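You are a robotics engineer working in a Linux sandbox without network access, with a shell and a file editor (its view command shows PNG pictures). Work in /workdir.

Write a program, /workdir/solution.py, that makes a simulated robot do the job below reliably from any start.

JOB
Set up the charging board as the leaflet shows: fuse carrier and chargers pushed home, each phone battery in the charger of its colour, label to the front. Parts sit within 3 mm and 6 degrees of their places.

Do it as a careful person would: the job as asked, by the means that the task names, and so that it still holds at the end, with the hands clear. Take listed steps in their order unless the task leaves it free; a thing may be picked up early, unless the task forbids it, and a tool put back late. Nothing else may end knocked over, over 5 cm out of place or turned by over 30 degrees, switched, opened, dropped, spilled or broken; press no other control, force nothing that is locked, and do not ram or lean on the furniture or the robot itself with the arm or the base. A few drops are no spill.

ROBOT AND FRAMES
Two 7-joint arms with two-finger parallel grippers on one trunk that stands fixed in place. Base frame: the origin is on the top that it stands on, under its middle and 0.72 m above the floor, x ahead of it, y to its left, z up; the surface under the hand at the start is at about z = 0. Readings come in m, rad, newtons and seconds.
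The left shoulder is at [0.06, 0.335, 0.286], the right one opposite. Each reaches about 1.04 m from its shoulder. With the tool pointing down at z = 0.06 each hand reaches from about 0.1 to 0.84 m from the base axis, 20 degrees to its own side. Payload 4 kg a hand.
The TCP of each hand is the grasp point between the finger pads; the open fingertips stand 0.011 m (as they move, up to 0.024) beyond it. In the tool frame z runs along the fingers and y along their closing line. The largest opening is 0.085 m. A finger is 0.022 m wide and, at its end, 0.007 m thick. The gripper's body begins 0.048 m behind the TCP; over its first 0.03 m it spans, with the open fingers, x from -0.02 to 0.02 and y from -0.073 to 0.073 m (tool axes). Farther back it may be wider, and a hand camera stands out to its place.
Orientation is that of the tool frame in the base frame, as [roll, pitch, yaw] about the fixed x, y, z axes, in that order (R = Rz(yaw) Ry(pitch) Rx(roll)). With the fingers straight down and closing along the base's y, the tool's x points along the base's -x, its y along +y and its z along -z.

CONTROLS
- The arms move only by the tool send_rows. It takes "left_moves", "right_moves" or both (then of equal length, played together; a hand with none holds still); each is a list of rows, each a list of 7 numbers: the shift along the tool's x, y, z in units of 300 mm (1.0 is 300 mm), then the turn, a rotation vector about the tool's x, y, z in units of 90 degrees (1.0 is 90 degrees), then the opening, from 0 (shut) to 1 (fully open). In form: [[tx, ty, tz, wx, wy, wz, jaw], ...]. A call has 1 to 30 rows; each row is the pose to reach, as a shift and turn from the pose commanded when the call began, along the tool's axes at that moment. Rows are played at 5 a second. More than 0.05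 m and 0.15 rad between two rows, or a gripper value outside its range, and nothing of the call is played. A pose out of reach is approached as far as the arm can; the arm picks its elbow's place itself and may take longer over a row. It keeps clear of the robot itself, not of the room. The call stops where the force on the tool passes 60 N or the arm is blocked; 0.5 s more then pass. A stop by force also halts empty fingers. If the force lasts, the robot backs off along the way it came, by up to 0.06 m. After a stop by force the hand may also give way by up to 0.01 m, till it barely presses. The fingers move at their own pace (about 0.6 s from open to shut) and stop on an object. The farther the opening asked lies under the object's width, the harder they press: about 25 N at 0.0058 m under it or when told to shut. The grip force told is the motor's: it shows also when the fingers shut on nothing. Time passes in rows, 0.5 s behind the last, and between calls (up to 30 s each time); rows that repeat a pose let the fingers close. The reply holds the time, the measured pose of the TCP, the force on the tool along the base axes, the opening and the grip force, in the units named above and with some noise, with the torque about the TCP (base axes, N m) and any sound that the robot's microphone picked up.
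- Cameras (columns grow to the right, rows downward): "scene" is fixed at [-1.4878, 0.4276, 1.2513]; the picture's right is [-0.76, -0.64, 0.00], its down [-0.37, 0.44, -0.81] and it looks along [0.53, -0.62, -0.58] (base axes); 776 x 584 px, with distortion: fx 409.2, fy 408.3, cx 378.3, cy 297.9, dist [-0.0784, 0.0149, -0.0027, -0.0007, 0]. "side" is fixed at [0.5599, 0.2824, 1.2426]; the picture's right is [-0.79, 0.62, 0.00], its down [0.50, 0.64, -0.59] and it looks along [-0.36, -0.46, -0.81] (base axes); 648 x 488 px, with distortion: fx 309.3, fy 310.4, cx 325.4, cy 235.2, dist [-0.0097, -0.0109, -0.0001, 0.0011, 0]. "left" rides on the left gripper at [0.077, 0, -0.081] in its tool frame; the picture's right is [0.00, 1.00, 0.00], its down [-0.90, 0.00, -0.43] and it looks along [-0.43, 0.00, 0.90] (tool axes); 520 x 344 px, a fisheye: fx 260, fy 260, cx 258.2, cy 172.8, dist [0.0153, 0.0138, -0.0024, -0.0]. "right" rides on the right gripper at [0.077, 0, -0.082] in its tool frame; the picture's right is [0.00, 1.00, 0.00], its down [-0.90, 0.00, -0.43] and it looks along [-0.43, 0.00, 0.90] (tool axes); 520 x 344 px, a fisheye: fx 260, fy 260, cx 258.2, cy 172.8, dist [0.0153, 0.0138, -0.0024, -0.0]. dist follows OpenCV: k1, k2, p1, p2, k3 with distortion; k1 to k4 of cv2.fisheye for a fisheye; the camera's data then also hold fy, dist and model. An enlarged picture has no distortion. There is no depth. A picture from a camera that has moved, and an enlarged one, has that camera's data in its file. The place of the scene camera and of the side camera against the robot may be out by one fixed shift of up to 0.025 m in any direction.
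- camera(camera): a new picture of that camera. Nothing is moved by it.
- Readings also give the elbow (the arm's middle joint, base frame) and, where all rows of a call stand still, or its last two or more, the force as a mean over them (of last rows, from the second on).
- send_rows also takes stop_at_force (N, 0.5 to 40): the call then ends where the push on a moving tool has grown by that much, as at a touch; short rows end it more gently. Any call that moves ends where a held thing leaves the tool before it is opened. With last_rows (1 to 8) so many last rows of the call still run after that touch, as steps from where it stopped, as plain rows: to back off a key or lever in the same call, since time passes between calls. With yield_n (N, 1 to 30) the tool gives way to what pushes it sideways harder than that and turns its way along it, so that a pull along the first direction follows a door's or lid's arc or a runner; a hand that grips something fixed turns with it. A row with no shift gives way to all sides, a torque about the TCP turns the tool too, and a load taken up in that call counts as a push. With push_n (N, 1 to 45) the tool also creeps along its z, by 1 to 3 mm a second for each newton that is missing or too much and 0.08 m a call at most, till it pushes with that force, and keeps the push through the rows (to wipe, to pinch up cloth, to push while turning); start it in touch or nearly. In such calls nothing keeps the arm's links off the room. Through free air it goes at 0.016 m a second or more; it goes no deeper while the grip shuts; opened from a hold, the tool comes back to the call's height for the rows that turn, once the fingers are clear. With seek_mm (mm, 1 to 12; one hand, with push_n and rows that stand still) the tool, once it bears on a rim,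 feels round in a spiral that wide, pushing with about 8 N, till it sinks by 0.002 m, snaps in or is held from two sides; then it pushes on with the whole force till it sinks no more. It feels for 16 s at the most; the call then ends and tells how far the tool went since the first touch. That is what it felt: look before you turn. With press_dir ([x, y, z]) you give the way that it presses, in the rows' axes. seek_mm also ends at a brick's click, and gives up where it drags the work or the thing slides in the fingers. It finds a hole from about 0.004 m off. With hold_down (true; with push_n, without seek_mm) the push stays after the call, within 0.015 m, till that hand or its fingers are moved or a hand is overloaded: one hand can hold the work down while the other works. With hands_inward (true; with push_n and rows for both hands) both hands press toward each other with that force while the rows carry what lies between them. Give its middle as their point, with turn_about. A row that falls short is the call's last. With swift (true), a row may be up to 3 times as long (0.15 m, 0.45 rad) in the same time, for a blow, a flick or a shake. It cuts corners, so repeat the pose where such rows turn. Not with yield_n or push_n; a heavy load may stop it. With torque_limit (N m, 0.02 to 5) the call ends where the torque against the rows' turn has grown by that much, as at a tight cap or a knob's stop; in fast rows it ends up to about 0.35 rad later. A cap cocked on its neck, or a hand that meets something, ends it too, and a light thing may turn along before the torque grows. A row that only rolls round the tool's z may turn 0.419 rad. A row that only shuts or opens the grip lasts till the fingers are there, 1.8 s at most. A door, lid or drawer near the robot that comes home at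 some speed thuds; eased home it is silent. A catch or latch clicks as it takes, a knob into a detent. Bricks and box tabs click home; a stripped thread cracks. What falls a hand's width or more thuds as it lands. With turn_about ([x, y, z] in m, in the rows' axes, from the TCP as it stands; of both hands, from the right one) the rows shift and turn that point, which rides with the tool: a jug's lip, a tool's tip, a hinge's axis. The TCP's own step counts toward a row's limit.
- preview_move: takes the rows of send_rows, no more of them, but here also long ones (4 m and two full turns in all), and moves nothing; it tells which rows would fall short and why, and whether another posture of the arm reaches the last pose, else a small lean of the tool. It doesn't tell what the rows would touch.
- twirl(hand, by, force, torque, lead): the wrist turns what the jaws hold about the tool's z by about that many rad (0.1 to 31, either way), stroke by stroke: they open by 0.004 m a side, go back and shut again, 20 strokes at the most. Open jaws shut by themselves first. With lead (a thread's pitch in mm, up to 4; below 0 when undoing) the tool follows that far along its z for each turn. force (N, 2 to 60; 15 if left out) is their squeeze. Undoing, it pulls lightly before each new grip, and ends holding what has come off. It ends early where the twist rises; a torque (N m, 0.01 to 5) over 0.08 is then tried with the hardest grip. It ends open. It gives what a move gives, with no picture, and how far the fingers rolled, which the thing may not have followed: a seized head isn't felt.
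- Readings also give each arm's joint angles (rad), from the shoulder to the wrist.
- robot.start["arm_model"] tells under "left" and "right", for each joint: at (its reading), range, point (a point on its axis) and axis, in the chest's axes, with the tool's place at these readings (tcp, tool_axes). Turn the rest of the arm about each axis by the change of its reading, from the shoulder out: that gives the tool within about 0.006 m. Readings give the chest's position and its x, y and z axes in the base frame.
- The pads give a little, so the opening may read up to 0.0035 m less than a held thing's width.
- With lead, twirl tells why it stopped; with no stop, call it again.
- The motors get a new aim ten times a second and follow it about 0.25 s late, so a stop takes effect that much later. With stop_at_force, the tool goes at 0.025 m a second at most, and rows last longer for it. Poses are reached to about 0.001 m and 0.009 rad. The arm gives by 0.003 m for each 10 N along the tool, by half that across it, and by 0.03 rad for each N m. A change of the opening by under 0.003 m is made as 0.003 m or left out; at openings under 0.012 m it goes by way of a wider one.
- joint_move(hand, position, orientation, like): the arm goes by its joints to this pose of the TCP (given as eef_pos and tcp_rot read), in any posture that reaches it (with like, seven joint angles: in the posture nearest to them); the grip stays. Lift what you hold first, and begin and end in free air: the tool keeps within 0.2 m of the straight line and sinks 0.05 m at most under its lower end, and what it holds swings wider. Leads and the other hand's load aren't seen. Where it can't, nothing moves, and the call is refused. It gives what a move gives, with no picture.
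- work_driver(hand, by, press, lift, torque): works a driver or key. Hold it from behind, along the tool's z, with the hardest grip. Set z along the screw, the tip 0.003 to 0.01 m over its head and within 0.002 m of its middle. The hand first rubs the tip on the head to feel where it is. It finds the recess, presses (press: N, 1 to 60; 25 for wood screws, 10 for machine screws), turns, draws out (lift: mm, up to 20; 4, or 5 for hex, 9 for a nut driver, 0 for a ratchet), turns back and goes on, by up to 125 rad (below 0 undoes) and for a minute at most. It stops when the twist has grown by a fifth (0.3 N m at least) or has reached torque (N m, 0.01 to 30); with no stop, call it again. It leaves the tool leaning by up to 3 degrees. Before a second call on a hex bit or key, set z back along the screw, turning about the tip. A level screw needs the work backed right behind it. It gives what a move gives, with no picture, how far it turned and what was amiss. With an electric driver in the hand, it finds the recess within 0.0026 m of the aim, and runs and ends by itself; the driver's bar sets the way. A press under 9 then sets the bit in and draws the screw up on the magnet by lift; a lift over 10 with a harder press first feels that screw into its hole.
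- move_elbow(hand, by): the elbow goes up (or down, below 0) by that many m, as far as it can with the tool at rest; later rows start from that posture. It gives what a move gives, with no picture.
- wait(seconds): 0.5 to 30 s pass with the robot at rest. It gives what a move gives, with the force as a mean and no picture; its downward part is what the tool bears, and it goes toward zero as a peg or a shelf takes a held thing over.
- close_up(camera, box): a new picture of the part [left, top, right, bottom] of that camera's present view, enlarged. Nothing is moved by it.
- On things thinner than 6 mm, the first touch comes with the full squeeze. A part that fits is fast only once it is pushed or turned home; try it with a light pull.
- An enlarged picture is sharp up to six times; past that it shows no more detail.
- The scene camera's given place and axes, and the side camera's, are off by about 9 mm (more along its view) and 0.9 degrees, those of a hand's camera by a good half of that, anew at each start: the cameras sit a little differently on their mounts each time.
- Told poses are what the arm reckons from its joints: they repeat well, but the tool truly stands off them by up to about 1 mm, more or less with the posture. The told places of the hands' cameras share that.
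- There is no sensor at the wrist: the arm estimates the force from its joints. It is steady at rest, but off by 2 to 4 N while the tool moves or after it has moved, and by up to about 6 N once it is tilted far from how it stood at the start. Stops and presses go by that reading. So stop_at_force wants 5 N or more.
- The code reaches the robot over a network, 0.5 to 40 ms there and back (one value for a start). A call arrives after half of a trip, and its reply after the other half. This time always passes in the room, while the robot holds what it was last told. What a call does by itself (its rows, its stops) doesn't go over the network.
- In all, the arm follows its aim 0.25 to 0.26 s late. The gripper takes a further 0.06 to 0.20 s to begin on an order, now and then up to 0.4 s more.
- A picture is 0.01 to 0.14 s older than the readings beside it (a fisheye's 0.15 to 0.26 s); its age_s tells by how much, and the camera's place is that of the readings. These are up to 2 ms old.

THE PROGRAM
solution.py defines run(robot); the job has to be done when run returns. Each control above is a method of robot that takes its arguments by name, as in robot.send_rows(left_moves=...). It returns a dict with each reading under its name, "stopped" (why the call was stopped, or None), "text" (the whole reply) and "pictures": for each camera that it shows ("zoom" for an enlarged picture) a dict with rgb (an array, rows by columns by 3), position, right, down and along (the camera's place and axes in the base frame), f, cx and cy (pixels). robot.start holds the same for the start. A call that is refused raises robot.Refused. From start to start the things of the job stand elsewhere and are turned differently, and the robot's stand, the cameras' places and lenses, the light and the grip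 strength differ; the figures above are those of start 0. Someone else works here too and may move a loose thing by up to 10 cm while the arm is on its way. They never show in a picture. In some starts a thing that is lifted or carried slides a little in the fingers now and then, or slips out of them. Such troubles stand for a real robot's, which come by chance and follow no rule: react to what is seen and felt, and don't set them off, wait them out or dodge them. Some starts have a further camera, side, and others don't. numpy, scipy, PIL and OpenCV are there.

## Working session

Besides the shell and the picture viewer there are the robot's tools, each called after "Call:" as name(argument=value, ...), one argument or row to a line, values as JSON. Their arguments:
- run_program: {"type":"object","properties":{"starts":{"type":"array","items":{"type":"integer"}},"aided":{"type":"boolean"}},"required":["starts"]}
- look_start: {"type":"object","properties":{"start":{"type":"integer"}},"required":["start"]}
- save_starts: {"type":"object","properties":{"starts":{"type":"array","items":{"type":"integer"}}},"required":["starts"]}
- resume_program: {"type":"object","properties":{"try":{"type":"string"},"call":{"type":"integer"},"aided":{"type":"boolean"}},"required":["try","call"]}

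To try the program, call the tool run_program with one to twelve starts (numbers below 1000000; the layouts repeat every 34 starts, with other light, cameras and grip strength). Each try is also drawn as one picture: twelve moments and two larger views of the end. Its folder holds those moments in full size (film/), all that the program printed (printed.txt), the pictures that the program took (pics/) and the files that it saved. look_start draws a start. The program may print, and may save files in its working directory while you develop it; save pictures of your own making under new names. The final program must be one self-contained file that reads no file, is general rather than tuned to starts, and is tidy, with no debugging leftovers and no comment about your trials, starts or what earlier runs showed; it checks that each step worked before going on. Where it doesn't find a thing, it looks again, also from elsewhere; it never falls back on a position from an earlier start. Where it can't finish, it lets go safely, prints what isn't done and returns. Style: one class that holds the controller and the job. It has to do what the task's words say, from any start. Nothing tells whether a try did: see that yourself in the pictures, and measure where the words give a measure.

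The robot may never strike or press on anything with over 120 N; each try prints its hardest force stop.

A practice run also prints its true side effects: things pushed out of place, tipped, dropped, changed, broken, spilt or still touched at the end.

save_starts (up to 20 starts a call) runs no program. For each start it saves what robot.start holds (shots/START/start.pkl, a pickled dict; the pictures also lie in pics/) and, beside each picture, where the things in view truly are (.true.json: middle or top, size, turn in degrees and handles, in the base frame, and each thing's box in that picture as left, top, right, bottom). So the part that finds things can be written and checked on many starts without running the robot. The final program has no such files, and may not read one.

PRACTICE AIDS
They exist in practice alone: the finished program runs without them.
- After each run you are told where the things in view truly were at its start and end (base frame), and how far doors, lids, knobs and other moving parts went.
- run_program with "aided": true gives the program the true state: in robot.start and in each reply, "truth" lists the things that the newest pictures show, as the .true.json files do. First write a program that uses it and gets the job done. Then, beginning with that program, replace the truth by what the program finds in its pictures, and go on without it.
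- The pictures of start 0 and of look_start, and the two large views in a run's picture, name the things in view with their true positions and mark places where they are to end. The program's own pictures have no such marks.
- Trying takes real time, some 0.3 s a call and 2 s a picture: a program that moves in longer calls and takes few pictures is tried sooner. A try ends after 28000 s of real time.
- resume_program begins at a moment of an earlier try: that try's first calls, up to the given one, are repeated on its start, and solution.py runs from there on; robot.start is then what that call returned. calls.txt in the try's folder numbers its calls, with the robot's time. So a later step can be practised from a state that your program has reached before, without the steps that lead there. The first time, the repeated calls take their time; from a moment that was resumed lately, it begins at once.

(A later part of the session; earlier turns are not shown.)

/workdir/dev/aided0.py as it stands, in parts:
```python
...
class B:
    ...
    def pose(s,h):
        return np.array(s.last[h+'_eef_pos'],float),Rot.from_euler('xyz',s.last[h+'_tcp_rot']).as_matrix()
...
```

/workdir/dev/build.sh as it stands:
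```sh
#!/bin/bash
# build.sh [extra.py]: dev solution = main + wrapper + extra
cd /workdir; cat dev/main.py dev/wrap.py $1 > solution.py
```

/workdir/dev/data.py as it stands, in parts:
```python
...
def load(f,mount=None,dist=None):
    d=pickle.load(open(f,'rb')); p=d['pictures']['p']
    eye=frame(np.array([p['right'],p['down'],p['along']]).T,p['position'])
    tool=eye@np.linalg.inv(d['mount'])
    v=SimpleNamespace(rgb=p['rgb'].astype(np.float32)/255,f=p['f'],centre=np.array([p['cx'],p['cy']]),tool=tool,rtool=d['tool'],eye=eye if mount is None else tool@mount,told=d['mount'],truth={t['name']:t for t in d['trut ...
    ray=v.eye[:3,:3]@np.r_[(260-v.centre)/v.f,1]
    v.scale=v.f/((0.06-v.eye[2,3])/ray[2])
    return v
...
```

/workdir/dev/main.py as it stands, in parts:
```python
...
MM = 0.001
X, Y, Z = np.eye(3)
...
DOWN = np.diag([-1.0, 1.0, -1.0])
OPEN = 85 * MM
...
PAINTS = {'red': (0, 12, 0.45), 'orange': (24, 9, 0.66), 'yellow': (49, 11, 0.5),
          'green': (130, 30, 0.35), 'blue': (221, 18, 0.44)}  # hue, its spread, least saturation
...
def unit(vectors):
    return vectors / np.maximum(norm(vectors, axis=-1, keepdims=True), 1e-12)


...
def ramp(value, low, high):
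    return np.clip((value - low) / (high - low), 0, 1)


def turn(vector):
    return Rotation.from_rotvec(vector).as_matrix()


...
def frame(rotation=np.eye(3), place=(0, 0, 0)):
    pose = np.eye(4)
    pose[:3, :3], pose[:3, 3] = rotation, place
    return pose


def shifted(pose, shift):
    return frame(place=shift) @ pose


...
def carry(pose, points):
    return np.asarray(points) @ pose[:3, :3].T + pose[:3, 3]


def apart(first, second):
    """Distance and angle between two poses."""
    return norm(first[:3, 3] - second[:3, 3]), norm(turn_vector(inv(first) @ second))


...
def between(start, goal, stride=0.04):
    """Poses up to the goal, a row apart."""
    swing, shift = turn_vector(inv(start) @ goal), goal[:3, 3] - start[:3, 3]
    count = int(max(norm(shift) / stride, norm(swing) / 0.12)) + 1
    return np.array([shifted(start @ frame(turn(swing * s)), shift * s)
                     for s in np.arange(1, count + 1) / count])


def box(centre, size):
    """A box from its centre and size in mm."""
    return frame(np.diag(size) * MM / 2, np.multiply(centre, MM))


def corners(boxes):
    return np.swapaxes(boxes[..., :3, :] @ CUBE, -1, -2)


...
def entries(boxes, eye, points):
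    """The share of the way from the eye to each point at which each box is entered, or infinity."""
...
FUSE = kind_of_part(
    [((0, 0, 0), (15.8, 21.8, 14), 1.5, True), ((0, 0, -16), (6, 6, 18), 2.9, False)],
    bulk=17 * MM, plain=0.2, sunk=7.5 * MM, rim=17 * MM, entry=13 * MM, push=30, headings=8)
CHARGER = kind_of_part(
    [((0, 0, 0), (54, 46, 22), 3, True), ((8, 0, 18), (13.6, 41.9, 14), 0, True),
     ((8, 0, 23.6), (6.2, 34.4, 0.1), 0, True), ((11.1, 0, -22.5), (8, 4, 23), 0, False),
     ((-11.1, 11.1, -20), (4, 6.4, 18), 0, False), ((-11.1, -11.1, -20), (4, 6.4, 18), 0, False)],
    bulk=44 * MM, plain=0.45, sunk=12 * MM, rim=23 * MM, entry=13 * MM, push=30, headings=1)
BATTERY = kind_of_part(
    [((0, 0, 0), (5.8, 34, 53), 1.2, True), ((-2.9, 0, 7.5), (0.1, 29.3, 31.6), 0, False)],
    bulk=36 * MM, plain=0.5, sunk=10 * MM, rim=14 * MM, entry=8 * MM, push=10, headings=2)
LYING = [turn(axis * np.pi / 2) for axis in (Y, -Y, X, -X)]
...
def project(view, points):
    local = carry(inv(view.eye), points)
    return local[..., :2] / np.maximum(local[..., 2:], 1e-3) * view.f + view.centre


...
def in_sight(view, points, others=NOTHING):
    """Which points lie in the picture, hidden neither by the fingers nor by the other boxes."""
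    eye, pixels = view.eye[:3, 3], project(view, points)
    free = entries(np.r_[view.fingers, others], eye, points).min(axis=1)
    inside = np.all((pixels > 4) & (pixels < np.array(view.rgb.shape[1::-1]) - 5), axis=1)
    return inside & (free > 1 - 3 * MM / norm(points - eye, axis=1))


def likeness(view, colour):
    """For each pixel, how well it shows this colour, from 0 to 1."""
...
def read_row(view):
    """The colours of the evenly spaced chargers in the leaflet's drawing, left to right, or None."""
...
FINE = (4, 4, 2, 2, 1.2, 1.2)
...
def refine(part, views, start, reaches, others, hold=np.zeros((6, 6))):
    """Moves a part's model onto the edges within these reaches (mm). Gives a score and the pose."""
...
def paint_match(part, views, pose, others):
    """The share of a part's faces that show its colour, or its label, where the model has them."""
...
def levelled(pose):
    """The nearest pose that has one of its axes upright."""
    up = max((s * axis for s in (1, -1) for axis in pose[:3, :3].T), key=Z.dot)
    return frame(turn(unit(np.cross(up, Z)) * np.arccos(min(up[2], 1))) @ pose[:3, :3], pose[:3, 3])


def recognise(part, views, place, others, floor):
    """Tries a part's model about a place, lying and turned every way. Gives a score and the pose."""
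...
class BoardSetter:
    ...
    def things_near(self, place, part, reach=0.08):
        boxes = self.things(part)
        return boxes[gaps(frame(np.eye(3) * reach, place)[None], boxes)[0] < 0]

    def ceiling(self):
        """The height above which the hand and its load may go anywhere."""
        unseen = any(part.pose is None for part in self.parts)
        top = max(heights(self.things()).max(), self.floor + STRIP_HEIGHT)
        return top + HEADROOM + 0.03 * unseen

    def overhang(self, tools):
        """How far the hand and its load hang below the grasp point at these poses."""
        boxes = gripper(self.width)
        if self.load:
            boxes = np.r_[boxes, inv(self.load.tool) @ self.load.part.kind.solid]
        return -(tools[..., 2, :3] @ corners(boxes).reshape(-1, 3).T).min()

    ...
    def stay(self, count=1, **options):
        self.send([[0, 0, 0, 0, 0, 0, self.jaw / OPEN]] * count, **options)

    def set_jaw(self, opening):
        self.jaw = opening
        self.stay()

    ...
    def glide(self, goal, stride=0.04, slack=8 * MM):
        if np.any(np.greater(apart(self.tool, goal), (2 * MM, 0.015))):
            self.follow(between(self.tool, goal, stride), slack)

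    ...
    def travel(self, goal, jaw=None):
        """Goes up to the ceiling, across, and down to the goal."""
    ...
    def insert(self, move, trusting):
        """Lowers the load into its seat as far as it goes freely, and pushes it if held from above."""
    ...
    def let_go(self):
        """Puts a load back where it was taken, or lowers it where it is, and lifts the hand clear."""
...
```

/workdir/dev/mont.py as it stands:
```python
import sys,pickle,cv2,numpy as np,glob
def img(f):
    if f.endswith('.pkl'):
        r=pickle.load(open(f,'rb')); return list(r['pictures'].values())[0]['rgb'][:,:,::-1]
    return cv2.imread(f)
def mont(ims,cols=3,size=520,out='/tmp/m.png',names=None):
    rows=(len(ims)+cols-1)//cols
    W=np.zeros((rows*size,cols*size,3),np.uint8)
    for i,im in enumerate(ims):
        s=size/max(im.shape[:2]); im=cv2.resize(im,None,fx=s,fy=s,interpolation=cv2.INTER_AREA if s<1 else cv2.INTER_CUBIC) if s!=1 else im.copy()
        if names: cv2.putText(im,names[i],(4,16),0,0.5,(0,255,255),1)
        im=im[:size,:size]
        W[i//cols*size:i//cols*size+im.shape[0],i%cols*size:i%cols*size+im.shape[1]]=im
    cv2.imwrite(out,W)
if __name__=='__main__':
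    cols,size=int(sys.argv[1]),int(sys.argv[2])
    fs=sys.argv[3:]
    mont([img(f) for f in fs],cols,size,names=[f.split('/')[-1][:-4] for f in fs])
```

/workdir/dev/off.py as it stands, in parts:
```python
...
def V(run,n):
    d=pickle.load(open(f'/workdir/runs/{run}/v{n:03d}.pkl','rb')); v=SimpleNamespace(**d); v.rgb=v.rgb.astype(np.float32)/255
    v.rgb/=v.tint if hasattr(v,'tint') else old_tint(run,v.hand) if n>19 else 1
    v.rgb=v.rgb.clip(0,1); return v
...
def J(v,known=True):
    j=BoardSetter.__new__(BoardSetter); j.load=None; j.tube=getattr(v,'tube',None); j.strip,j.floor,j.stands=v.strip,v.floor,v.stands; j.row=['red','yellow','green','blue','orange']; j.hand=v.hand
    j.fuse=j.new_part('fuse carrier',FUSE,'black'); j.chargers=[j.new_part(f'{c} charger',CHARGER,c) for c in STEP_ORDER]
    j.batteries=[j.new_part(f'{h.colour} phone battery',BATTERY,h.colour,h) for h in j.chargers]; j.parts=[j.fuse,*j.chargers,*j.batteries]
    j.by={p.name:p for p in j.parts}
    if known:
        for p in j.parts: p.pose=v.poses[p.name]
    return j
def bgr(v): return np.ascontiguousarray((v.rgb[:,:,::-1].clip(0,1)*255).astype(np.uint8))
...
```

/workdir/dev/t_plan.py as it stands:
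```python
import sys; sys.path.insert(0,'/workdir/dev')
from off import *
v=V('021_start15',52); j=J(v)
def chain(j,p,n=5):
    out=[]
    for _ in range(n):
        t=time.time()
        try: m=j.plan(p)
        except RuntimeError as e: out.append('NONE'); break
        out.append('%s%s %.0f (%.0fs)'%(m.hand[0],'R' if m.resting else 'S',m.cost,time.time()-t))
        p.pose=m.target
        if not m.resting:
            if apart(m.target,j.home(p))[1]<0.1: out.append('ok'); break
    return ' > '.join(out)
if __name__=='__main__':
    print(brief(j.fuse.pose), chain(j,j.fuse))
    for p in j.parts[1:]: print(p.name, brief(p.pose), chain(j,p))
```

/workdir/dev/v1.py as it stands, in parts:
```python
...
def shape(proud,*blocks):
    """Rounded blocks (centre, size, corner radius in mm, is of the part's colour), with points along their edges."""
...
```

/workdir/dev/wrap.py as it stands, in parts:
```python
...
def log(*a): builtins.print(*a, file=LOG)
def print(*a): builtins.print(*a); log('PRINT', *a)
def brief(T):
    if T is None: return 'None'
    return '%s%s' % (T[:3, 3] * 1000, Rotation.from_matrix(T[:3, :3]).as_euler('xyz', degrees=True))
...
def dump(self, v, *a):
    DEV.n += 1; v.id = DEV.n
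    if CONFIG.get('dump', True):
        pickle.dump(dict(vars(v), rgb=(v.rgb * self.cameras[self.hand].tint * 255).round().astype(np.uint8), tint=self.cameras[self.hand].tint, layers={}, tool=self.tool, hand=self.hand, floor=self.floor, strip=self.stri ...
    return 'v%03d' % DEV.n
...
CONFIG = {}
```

```bash
cd /workdir; cp dev/main.py dev/main_v2.py; dev/e <<'EOF'
rep("from scipy.spatial import cKDTree","from scipy.spatial import ConvexHull, cKDTree")
rep('''def turn_vector(pose):''','''def righting(up):
    """The least turn that makes this direction point up."""
    return turn(unit(np.cross(up, Z) + 1e-9 * X) * np.arccos(np.clip(up[2], -1, 1)))


def turn_vector(pose):''')
rep('''def kind_of_part(blocks, **facts):''','''def resting_ups(boxes):
    """The directions that can point up while a part stands or lies on a level top."""
    planes = np.unique(ConvexHull(corners(boxes).reshape(-1, 3)).equations.round(5) + 0.0, axis=0)
    inside = (planes[:, :3] * planes[:, 3:]) @ planes[:, :3].T - planes[:, 3] > MM
    return np.unique(np.r_[-planes[inside.sum(axis=1) == len(planes) - 1, :3] + 0.0, [Z]], axis=0)


def kind_of_part(blocks, **facts):''')
rep('''    return SimpleNamespace(
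        boxes=np.array([box(centre, size) for centre, size, _, _ in blocks]),
        cores=np.array([box(centre, np.subtract(size, r / 2)) for centre, size, r, _ in blocks]),
        solid=np.array([box(centre, size) for centre, size, _, _ in blocks if min(size) > 1]),
''','''    solid = np.array([box(centre, size) for centre, size, _, _ in blocks if min(size) > 1])
    return SimpleNamespace(
        boxes=np.array([box(centre, size) for centre, size, _, _ in blocks]),
        cores=np.array([box(centre, np.subtract(size, r / 2)) for centre, size, r, _ in blocks]),
        solid=solid, ups=resting_ups(solid),
''')
rep('''LYING = [turn(axis * np.pi / 2) for axis in (Y, -Y, X, -X)]
''','')
rep("product(kind.solid, (X, -X, Y, -Y))","product(kind.solid, AXES)")
rep("max((a for a in (X, Y, Z, -X, -Y, -Z) if a @ closing == 0), key=pose[2, :3].dot)","max((axis for axis in AXES if axis @ closing == 0), key=pose[2, :3].dot)")
rep("X, Y, Z = np.eye(3)\n","X, Y, Z = np.eye(3)\nAXES = (X, -X, Y, -Y, Z, -Z)\n")
cut('''def levelled(pose):''','''def recognise(''','''def settled(kind, pose):
    """The nearest pose in which a part can stand or lie."""
    up = max(kind.ups @ pose[:3, :3].T, key=Z.dot)
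    return frame(righting(up) @ pose[:3, :3], pose[:3, 3])


''')
rep("apart(pose, levelled(pose))[1]","apart(pose, settled(part.kind, pose))[1]")
rep("level = levelled(pose)","level = settled(part.kind, pose)")
rep('''    poses = [frame(turn(Z * heading * np.pi / 6) @ rest, place)
             for rest in [np.eye(3), DOWN, *LYING] for heading in range(12)]''','''    poses = [frame(turn(Z * heading * np.pi / 6) @ righting(up), place)
             for up in part.kind.ups for heading in range(12)]''')
rep('''        poses = [frame(turn(Z * heading * np.pi / 4) @ rest, spot)
                 for rest in LYING[:2 if part.kind is BATTERY else 4] for heading in range(8)]''','''        poses = [frame(turn(Z * heading * np.pi / 4) @ righting(up), spot)
                 for up in AXES[:5 if part.kind is BATTERY else 4] for heading in range(8)]''')
EOF
echo 'LYING = [turn(axis * np.pi / 2) for axis in (Y, -Y, X, -X)]' > /tmp/l.txt; sed -i '/^import functools/r /tmp/l.txt' dev/off.py
cat > /tmp/t.py <<'EOF'
import sys,re; sys.path.insert(0,'/workdir/dev')
from off import *
from t_plan import chain
np.set_printoptions(precision=2)
for k in (FUSE,CHARGER,BATTERY): print(k.ups.round(2).tolist())
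for run,n,name in (('023_start23',197,'green phone battery'),('023_start30',180,'orange phone battery')):
    v=V(run,n); j=J(v); p=j.by[name]
    print(name,chain(j,p))
EOF
python3 /tmp/t.py; cd dev; python3 t_fuse.py "(red|orange) charger" '023*'
```

```text
[[-1.0, 0.0, 0.0], [0.0, -1.0, 0.0], [0.0, 0.0, -1.0], [0.0, 0.0, 1.0], [0.0, 1.0, 0.0], [1.0, 0.0, 0.0]]
[[-1.0, 0.0, 0.0], [-0.89, 0.0, 0.46], [-0.75, 0.0, -0.66], [0.0, -1.0, 0.0], [0.0, 0.0, 1.0], [0.0, 1.0, 0.0], [0.24, 0.0, 0.97], [0.44, 0.0, -0.9], [0.79, 0.0, 0.61], [1.0, 0.0, 0.0]]
[[-1.0, 0.0, 0.0], [0.0, -1.0, 0.0], [0.0, 0.0, -1.0], [0.0, 0.0, 1.0], [0.0, 1.0, 0.0], [1.0, 0.0, 0.0]]
green phone battery rR 14 (10s) > rS 12 (0s) > ok
orange phone battery rR 27 (13s) > rS 8 (0s) > ok
023_start23 (28, 29) red charg 0.67 err 1.1 tilt 1/0 None 2.8s
023_start23 (30, 31) orange ch 0.67 err 1.3 tilt 1/0 None 2.8s
023_start23 (62, 63) red charg 0.70 err 1.2 tilt 1/0 [ 439.9 -359.5] 2.8s
023_start23 (67, 68) red charg 0.65 err 1.3 tilt 14/14 [ 439.9 -359.5] 2.9s
023_start23 (72, 73) red charg 0.66 err 0.9 tilt 27/27 [ 439.9 -359.5] 5.7s
023_start23 (76, 77) red charg 0.58 err 1.2 tilt 0/0 [ 439.9 -359.5] 3.0s
023_start23 (78, 79) orange ch 0.69 err 1.1 tilt 1/0 [ 439.9 -359.5] 2.9s
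023_start23 (93, 94) orange ch 0.57 err 1.0 tilt 90/90 [ 439.9 -359.5] 2.8s
023_start23 (98, 99) orange ch 0.44 err 1.0 tilt 1/1 [ 439.9 -359.5] 9.1s
023_start23 (100, 101) orange ch 0.49 err 1.4 tilt 0/0 [ 439.9 -359.5] 2.8s
023_start23 (124, 125) red charg 0.67 err 1.5 tilt 0/0 [ 439.9 -359.5] 2.8s
023_start23 (135, 136) orange ch 0.46 err 0.8 tilt 0/0 [ 439.9 -359.5] 9.3s
023_start30 (28, 29) red charg 0.73 err 1.5 tilt 1/0 None 2.7s
023_start30 (30, 31) orange ch 0.70 err 1.4 tilt 1/0 None 2.9s
023_start30 (62, 63) red charg 0.70 err 1.6 tilt 1/0 [ 439.6 -360.5] 3.1s
023_start30 (67, 68) red charg 0.63 err 1.1 tilt 13/13 [ 439.6 -360.5] 3.0s
023_start30 (72, 73) red charg 0.65 err 1.2 tilt 13/13 [ 439.6 -360.5] 5.9s
023_start30 (76, 77) red charg 0.61 err 1.4 tilt 0/0 [ 439.6 -360.5] 3.0s
023_start30 (78, 79) orange ch 0.69 err 1.5 tilt 1/0 [ 439.6 -360.5] 2.7s
023_start30 (93, 94) orange ch 0.36 err 1.0 tilt 91/90 [ 439.6 -360.5] 10.5s
023_start30 (98, 99) orange ch 0.38 err 1.5 tilt 1/0 [ 439.6 -360.5] 9.5s
023_start30 (100, 101) orange ch 0.45 err 2.1 tilt 1/0 [ 439.6 -360.5] 7.7s
023_start30 (124, 125) red charg 0.62 err 1.0 tilt 0/0 [ 439.6 -360.5] 2.9s
023_start30 (135, 136) orange ch 0.45 err 1.1 tilt 1/0 [ 439.6 -360.5] 9.7s
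023_start30 (141, 142) orange ch 0.41 err 0.8 tilt 1/0 [ 439.6 -360.5] 9.4s
023_start30 (145, 146) orange ch 0.40 err 1.3 tilt 1/0 [ 439.6 -360.5] 8.9s
023_start30 (149, 150) orange ch 0.37 err 1.2 tilt 1/0 [ 439.6 -360.5] 9.2s
023_start30 (153, 154) orange ch 0.37 err 1.1 tilt 1/0 [ 439.6 -360.5] 8.3s
023_start30 (157, 158) orange ch 0.39 err 1.1 tilt 1/0 [ 439.6 -360.5] 7.7s
023_start30 (161, 162) orange ch 0.38 err 1.2 tilt 1/0 [ 439.6 -360.5] 8.3s
023_start30 (165, 166) orange ch 0.39 err 1.1 tilt 1/0 [ 439.6 -360.5] 8.3s
023_start30 (169, 170) orange ch 0.39 err 0.7 tilt 1/0 [ 439.6 -360.5] 8.5s
023_start30 (173, 174) orange ch 0.38 err 1.1 tilt 1/0 [ 439.6 -360.5] 9.1s
023_start30 (177, 178) orange ch 0.42 err 1.3 tilt 1/0 [ 439.6 -360.5] 8.6s
false [0.0, 0.0, 0.0, 0.0]
```

```bash
cd /workdir; cat > /tmp/t.py <<'EOF'
import sys,re; sys.path.insert(0,'/workdir/dev')
from off import *
ims=[]
for run,n in (('023_start30',149),('023_start30',93),('023_start23',135),('023_start30',98)):
    v=V(run,n); ims.append(bgr(v)); 
for run,n in (('023_start30',149),('023_start30',93),('023_start23',135),('023_start30',98)):
    v=V(run,n); l=likeness(v,'orange'); ims.append(cv2.cvtColor((l*255).astype(np.uint8),cv2.COLOR_GRAY2BGR))
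    hsv=cv2.cvtColor(cv2.GaussianBlur(v.rgb,(0,0),0.8),cv2.COLOR_RGB2HSV); h,w=l.shape; c=hsv[h//2-40:h//2+40,w//2-40:w//2+40].reshape(-1,3)
    np.set_printoptions(precision=2); print(v.tint,np.percentile(c,[10,50,90],axis=0).T.tolist())
mont(ims,4,380)
EOF
python3 /tmp/t.py | sed 's/\([0-9]\.[0-9][0-9]\)[0-9]*/\1/g'
```

```text
[1.02 1.03 0.95] [[23.70, 25.20, 26.33], [0.64, 0.72, 0.82], [0.84, 0.90, 0.92]]
[1.02 1.03 0.95] [[21.94, 26.98, 27.63], [0.61, 0.63, 0.84], [0.73, 0.96, 0.96]]
[1.05 1.02 0.93] [[23.32, 25.11, 25.90], [0.69, 0.75, 0.85], [0.78, 0.84, 0.86]]
[1.07 1.02 0.91] [[23.44, 25.18, 26.30], [0.69, 0.77, 0.83], [0.82, 0.88, 0.91]]
```

View /tmp/m.png

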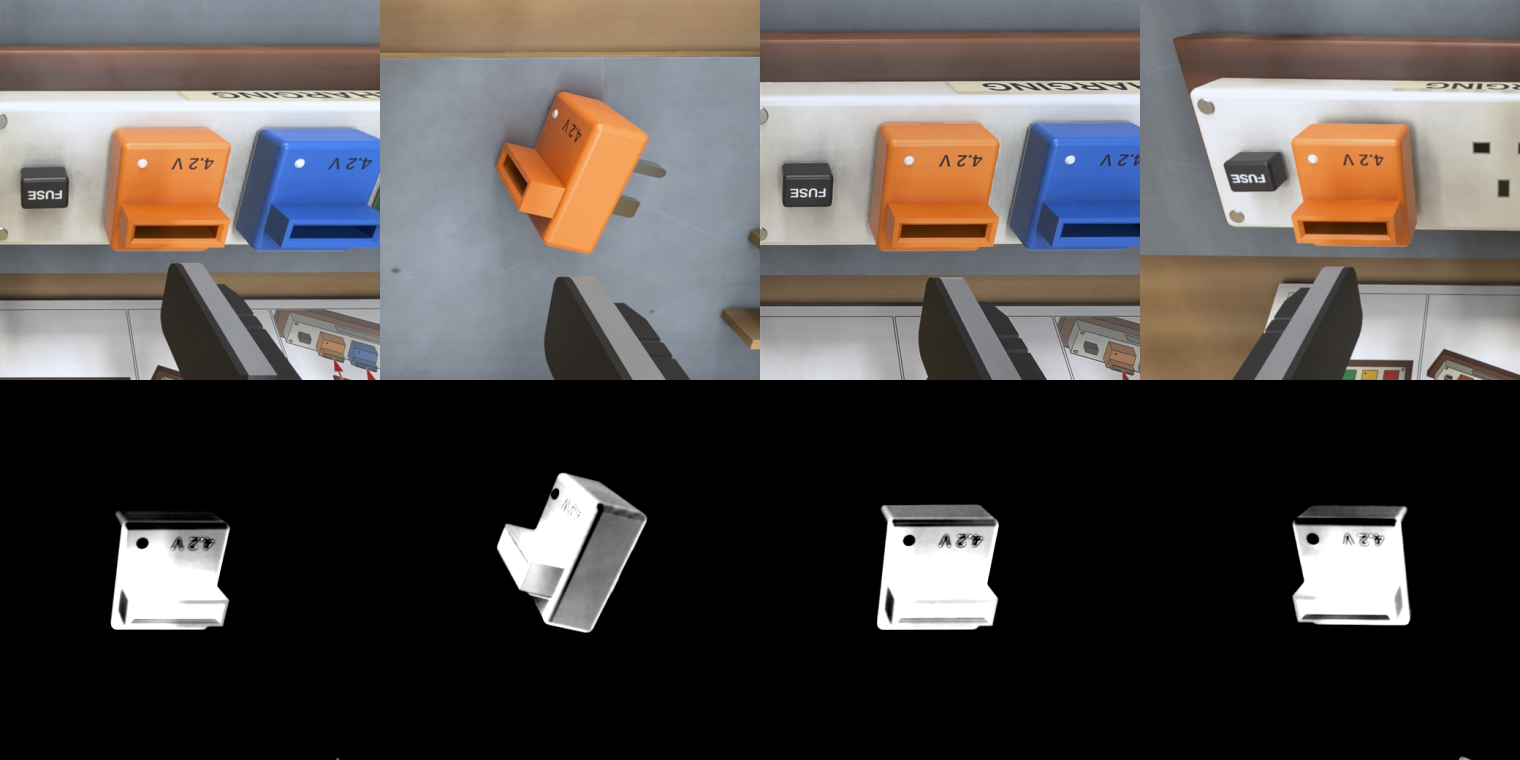

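```bash
cd /workdir; cat > dev/t_col.py <<'EOF'
import sys,re,glob; sys.path.insert(0,'/workdir/dev')
from off import *
rng=np.random.default_rng(0)
P={c:[] for c in PAINTS}; B=[]
for d in sorted(glob.glob('/workdir/runs/02*')):
    R=d.split('/')[-1]; last=None
    for l in open(d+'/log.txt'):
        m=re.match(r'\s*recognise (.*?) \[(\d+), (\d+)\]',l)
        if m: last=(int(m[2]),int(m[3]))
        m=re.match(r'\s*inspect \S+ (.*?) True \[(.*?)\]\[(.*?)\]',l)
        if m and 'fuse' not in m[1]:
            pose=frame(Rotation.from_euler('xyz',np.array(m[3].split(),float),degrees=True).as_matrix(),np.array(m[2].split(),float)*MM)
            v=V(R,last[rng.integers(2)]); j=J(v); p=j.by[m[1]]
            inner=carry(pose@p.kind.boxes[0],rng.uniform(-0.85,0.85,(300,3))); eye=v.eye[:3,3]
            e=entries(pose@p.kind.boxes,eye,inner); pts=eye+(inner-eye)*np.minimum(e.min(1,keepdims=True),1)
            ok=p.kind.painted[e.argmin(1)]&in_sight(v,pts,j.things_near(pose[:3,3],p))
            hsv=cv2.cvtColor(cv2.GaussianBlur(v.rgb,(0,0),0.8),cv2.COLOR_RGB2HSV)
            px=project(v,pts[ok]).round().astype(int); P[p.colour].append(hsv[px[:,1],px[:,0]])
            mask=np.zeros(hsv.shape[:2],np.uint8); p.pose=pose
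            if all(q.pose is not None for q in j.parts):
                for q in j.parts:
                    for h in project(v,corners(q.pose@q.kind.solid)): cv2.fillConvexPoly(mask,cv2.convexHull(h.clip(-5000,5000).astype(np.int32)),1)
                mask=cv2.dilate(mask,np.ones((25,25))); b=hsv[mask==0]; B.append(b[rng.integers(len(b),size=1500)])
pickle.dump(({c:np.concatenate(P[c]) for c in P},np.concatenate(B)),open('/tmp/col.pkl','wb'))
EOF
python3 dev/t_col.py; cat > /tmp/t.py <<'EOF'
import pickle,numpy as np,cv2
P,B=pickle.load(open('/tmp/col.pkl','rb'))
W={'red':(0,12,0.45),'orange':(24,9,0.66),'yellow':(49,11,0.5),'green':(130,30,0.35),'blue':(221,18,0.44)}
def H(a,x,y,xr,yr): 
    h=np.histogram2d(a[:,y],a[:,x],bins=60,range=[yr,xr])[0][::-1]; return np.log1p(h)/max(np.log1p(h).max(),1)
tiles=[]
for c,(m,s,v) in W.items():
    a=P[c].copy(); b=B.copy()
    for t in (a,b): t[:,0]=(t[:,0]-m+180)%360-180
    print(c,np.percentile(a,[1,5,50,95,99],axis=0).T.round(2).tolist())
    bb=b[np.abs(b[:,0])<s+2]
    col=[]
    for x,y,xr,yr,bk in ((0,1,(-30,30),(0,1),b),(2,1,(0,1),(0,1),bb)):
        im=np.dstack([H(bk,x,y,xr,yr),H(a,x,y,xr,yr),H(bk,x,y,xr,yr)]); im=cv2.resize((im*255).astype(np.uint8),(300,300),interpolation=cv2.INTER_NEAREST)
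        for k in range(1,10): cv2.line(im,(0,30*k),(6,30*k),(255,255,255)); cv2.line(im,(30*k,294),(30*k,300),(255,255,255))
        cv2.line(im,(0,int(300*(1-v))),(300,int(300*(1-v))),(0,255,255)); cv2.putText(im,c,(10,290),0,0.6,(255,255,255)); cv2.rectangle(im,(0,0),(299,299),(255,255,255)); col.append(im)
    tiles.append(np.vstack(col))
cv2.imwrite('/tmp/m.png',np.hstack(tiles))
EOF
python3 /tmp/t.py | sed 's/\([0-9]\.[0-9][0-9]\)[0-9]*/\1/g'
```

```text
red [[-1.46, 0.03, 4.59, 10.26, 18.77], [0.26, 0.48, 0.73, 0.85, 0.92], [0.15, 0.23, 0.49, 0.82, 0.92]]
orange [[-3.94, -2.37, 0.24, 2.59, 4.36], [0.4, 0.58, 0.78, 0.93, 0.97], [0.19, 0.29, 0.7, 0.94, 0.97]]
yellow [[-10.89, -6.23, -3.3, 3.09, 11.22], [0.34, 0.56, 0.79, 0.94, 0.98], [0.19, 0.29, 0.62, 0.93, 0.94]]
green [[-47.52, -19.81, -0.17, 5.62, 8.05], [0.17, 0.35, 0.52, 0.66, 0.77], [0.09, 0.17, 0.41, 0.64, 0.75]]
blue [[-2.54, -1.71, -0.02, 3.34, 25.86], [0.19, 0.4, 0.67, 0.8, 0.86], [0.13, 0.21, 0.51, 0.84, 0.96]]
```

View /tmp/m.png

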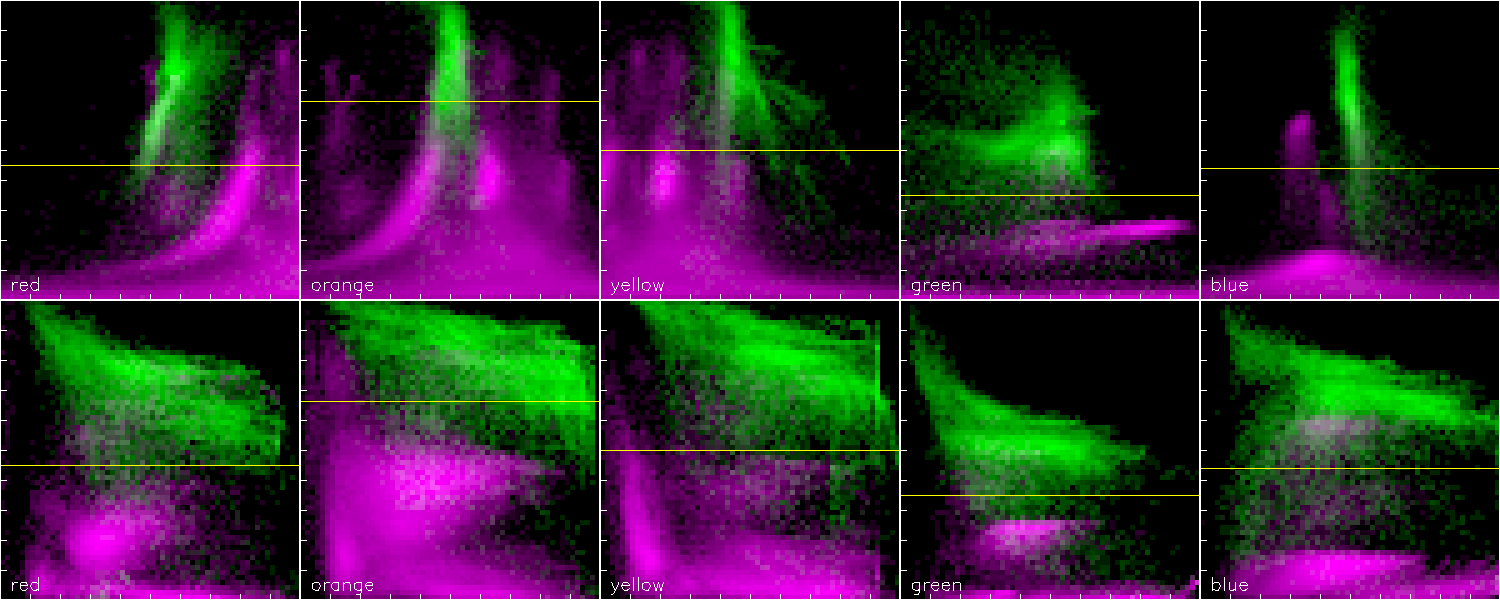

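```bash
cd /workdir; cat > dev/t_score.py <<'EOF'
import sys,re,glob; sys.path.insert(0,'/workdir/dev')
from off import *
from multiprocessing import Pool
def one(d):
    R=d.split('/')[-1]; last=None; out=[]; n=0
    for l in open(d+'/log.txt'):
        m=re.match(r'  snap .* v(\d+)',l)
        if m: n=int(m[1])
        if l.startswith('  read_leaflet'): out.append(('row',str(M.read_row(V(R,n))),R,n))
        m=re.match(r'\s*recognise (.*?) \[(\d+), (\d+)\]',l)
        if m: last=(int(m[2]),int(m[3]))
        m=re.match(r'\s*inspect \S+ (.*?) True \[(.*?)\]\[(.*?)\]',l)
        if m:
            pose=frame(Rotation.from_euler('xyz',np.array(m[3].split(),float),degrees=True).as_matrix(),np.array(m[2].split(),float)*MM)
            vs=[V(R,k) for k in last]; j=J(vs[0]); p=j.by[m[1]]; o=j.things_near(pose[:3,3],p)
            s,pose=refine(p,vs,pose,FINE[2:],o); s*=0.3+0.7*paint_match(p,vs,pose,o)
            out.append((p.name+(' home' if pose[2,3]>0.062 else ''),s,R,last))
    return out
with Pool(2) as P: rs=sum(P.map(one,sorted(sum((glob.glob('/workdir/runs/'+g) for g in sys.argv[1:]),[]))),[])
from collections import Counter
print(Counter(r[1] for r in rs if r[0]=='row'))
np.set_printoptions(precision=2)
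for k in sorted({r[0] for r in rs}-{'row'}):
    a=sorted([r[1:] for r in rs if r[0]==k]); print('%-26s'%k,len(a),np.percentile([x[0] for x in a],[0,10,50]),a[0][1:])
EOF
python3 dev/t_score.py '02*' > /tmp/s0.txt; dev/e <<'EOF'
rep('''                    * ramp(saturation, vivid - 0.12, vivid + 0.05) * ramp(value, 0.04, 0.1))''','''                    * ramp(saturation + 0.2 * value - vivid, 0, 0.17) * ramp(value, 0.04, 0.1))''')
rep("""{'red': (0, 12, 0.45), 'orange': (24, 9, 0.66), 'yellow': (49, 11, 0.5),
          'green': (130, 30, 0.35), 'blue': (221, 18, 0.44)}  # hue, its spread, least saturation""",
"""{'red': (1, 12, 0.42), 'orange': (24, 8, 0.6), 'yellow': (48, 11, 0.48),
          'green': (128, 30, 0.32), 'blue': (222, 16, 0.38)}  # hue, its spread, least vividness""")
EOF
python3 dev/t_score.py '02*' > /tmp/s1.txt; head -1 /tmp/s0.txt; head -1 /tmp/s1.txt; paste <(tail -n+2 /tmp/s0.txt | cut -c1-48) <(tail -n+2 /tmp/s1.txt | cut -c27-)
```

```text
Counter({"['red', 'yellow', 'green', 'blue', 'orange']": 16, 'None': 1})
Counter({"['red', 'yellow', 'green', 'blue', 'orange']": 17})
blue charger               36 [0.54 0.58 0.64] (	 36 [0.54 0.58 0.64] ('021_start26', (72, 73))
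blue charger home          17 [0.46 0.51 0.58] (	 17 [0.46 0.52 0.6 ] ('022_start18', (86, 87))
blue phone battery         33 [0.51 0.59 0.72] (	 33 [0.5  0.59 0.71] ('021_start26', (42, 43))
blue phone battery home    31 [0.64 0.7  0.75] (	 31 [0.65 0.71 0.75] ('021_start31', (114, 115))
fuse carrier               46 [0.35 0.43 0.53] (	 46 [0.35 0.43 0.53] ('020_start1', (46, 47))
fuse carrier home          30 [0.48 0.56 0.61] (	 30 [0.48 0.56 0.61] ('022_start4', (72, 73))
green charger              34 [0.54 0.58 0.66] (	 34 [0.51 0.57 0.66] ('022_start18', (34, 35))
green charger home         28 [0.47 0.49 0.54] (	 28 [0.47 0.5  0.54] ('020_start1', (88, 89))
green phone battery        34 [0.59 0.63 0.67] (	 34 [0.58 0.63 0.67] ('022_start4', (48, 49))
green phone battery home   42 [0.53 0.56 0.72] (	 42 [0.54 0.56 0.71] ('023_start23', (188, 189))
orange charger             36 [0.48 0.56 0.64] (	 36 [0.56 0.6  0.68] ('022_start12', (30, 31))
orange charger home        31 [0.37 0.38 0.45] (	 31 [0.49 0.5  0.54] ('022_start12', (81, 82))
orange phone battery       48 [0.54 0.59 0.65] (	 48 [0.55 0.63 0.71] ('021_start31', (104, 105))
orange phone battery home  31 [0.61 0.64 0.7 ] (	 31 [0.66 0.7  0.75] ('021_start9', (100, 101))
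red charger                38 [0.42 0.63 0.71] (	 38 [0.45 0.63 0.72] ('023_start30', (67, 68))
red charger home           21 [0.53 0.57 0.62] (	 21 [0.54 0.58 0.63] ('022_start18', (74, 75))
red phone battery          37 [0.55 0.64 0.72] (	 37 [0.56 0.65 0.72] ('020_start13', (98, 99))
red phone battery home     32 [0.57 0.7  0.76] (	 32 [0.58 0.7  0.76] ('021_start31', (102, 103))
yellow charger             35 [0.64 0.69 0.75] (	 35 [0.63 0.69 0.75] ('020_start11', (100, 101))
yellow charger home        27 [0.47 0.56 0.66] (	 27 [0.47 0.58 0.68] ('020_start11', (186, 187))
yellow phone battery       35 [0.56 0.59 0.79] (	 35 [0.59 0.63 0.79] ('020_start11', (130, 131))
yellow phone battery home  32 [0.65 0.68 0.72] (	 32 [0.66 0.69 0.73] ('022_start18', (98, 99))
```

```bash
cd /workdir; cat >> dev/inj.py <<'EOF'
def random_drops(job, share=1.0, lift_share=0.65, seed=0):
    rng = np.random.default_rng(int(abs(job.robot.start['left_eef_pos'][0] * 1e4 + job.robot.start['right_eef_pos'][1] * 3e4)) + seed)
    pick, fit, dropped = job.pick, job.fit, set()
    def faulty(move, trusting):
        pick(move, trusting)
        if move.part.name in dropped: return
        dropped.add(move.part.name)
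        if rng.random() > share: return
        start = job.tool; goal = move.target @ move.tool
        top = job.ceiling() + job.overhang(start)
        if rng.random() < lift_share:
            at = shifted(start, np.r_[rng.normal(0, 0.0015, 2), rng.uniform(0.15, 1) * (top - start[2, 3])]); job.glide(at)
        else:
            s = rng.uniform(0.1, 1); path = between(shifted(start, Z * (top - start[2, 3])), shifted(goal, Z * (top - goal[2, 3])), 0.003)
            at = path[int(s * (len(path) - 1))]; job.travel(at)
        log('  INJECT drop', move.part.name, brief(at))
        load, job.load = job.load, None
        jaw = job.jaw; job.set_jaw(min(OPEN, job.width + 0.008)); job.stay(3); job.jaw = jaw
        job.load = load
        job.stay(4)
        raise RuntimeError('injected drop did not fall')
    def onward(part):
        try: fit(part)
        except RuntimeError as e:
            print('GAVE UP', e); job.let_go(); part.gave_up = True
    job.pick, job.fit = faulty, lambda part: None if hasattr(part, 'gave_up') else onward(part)
EOF
cat > /tmp/x.py <<'EOF'
CONFIG['setup'] = lambda job: random_drops(job)
EOF
cat dev/inj.py /tmp/x.py > /tmp/extra.py; dev/build.sh /tmp/extra.py
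```

```text
(no output)
```

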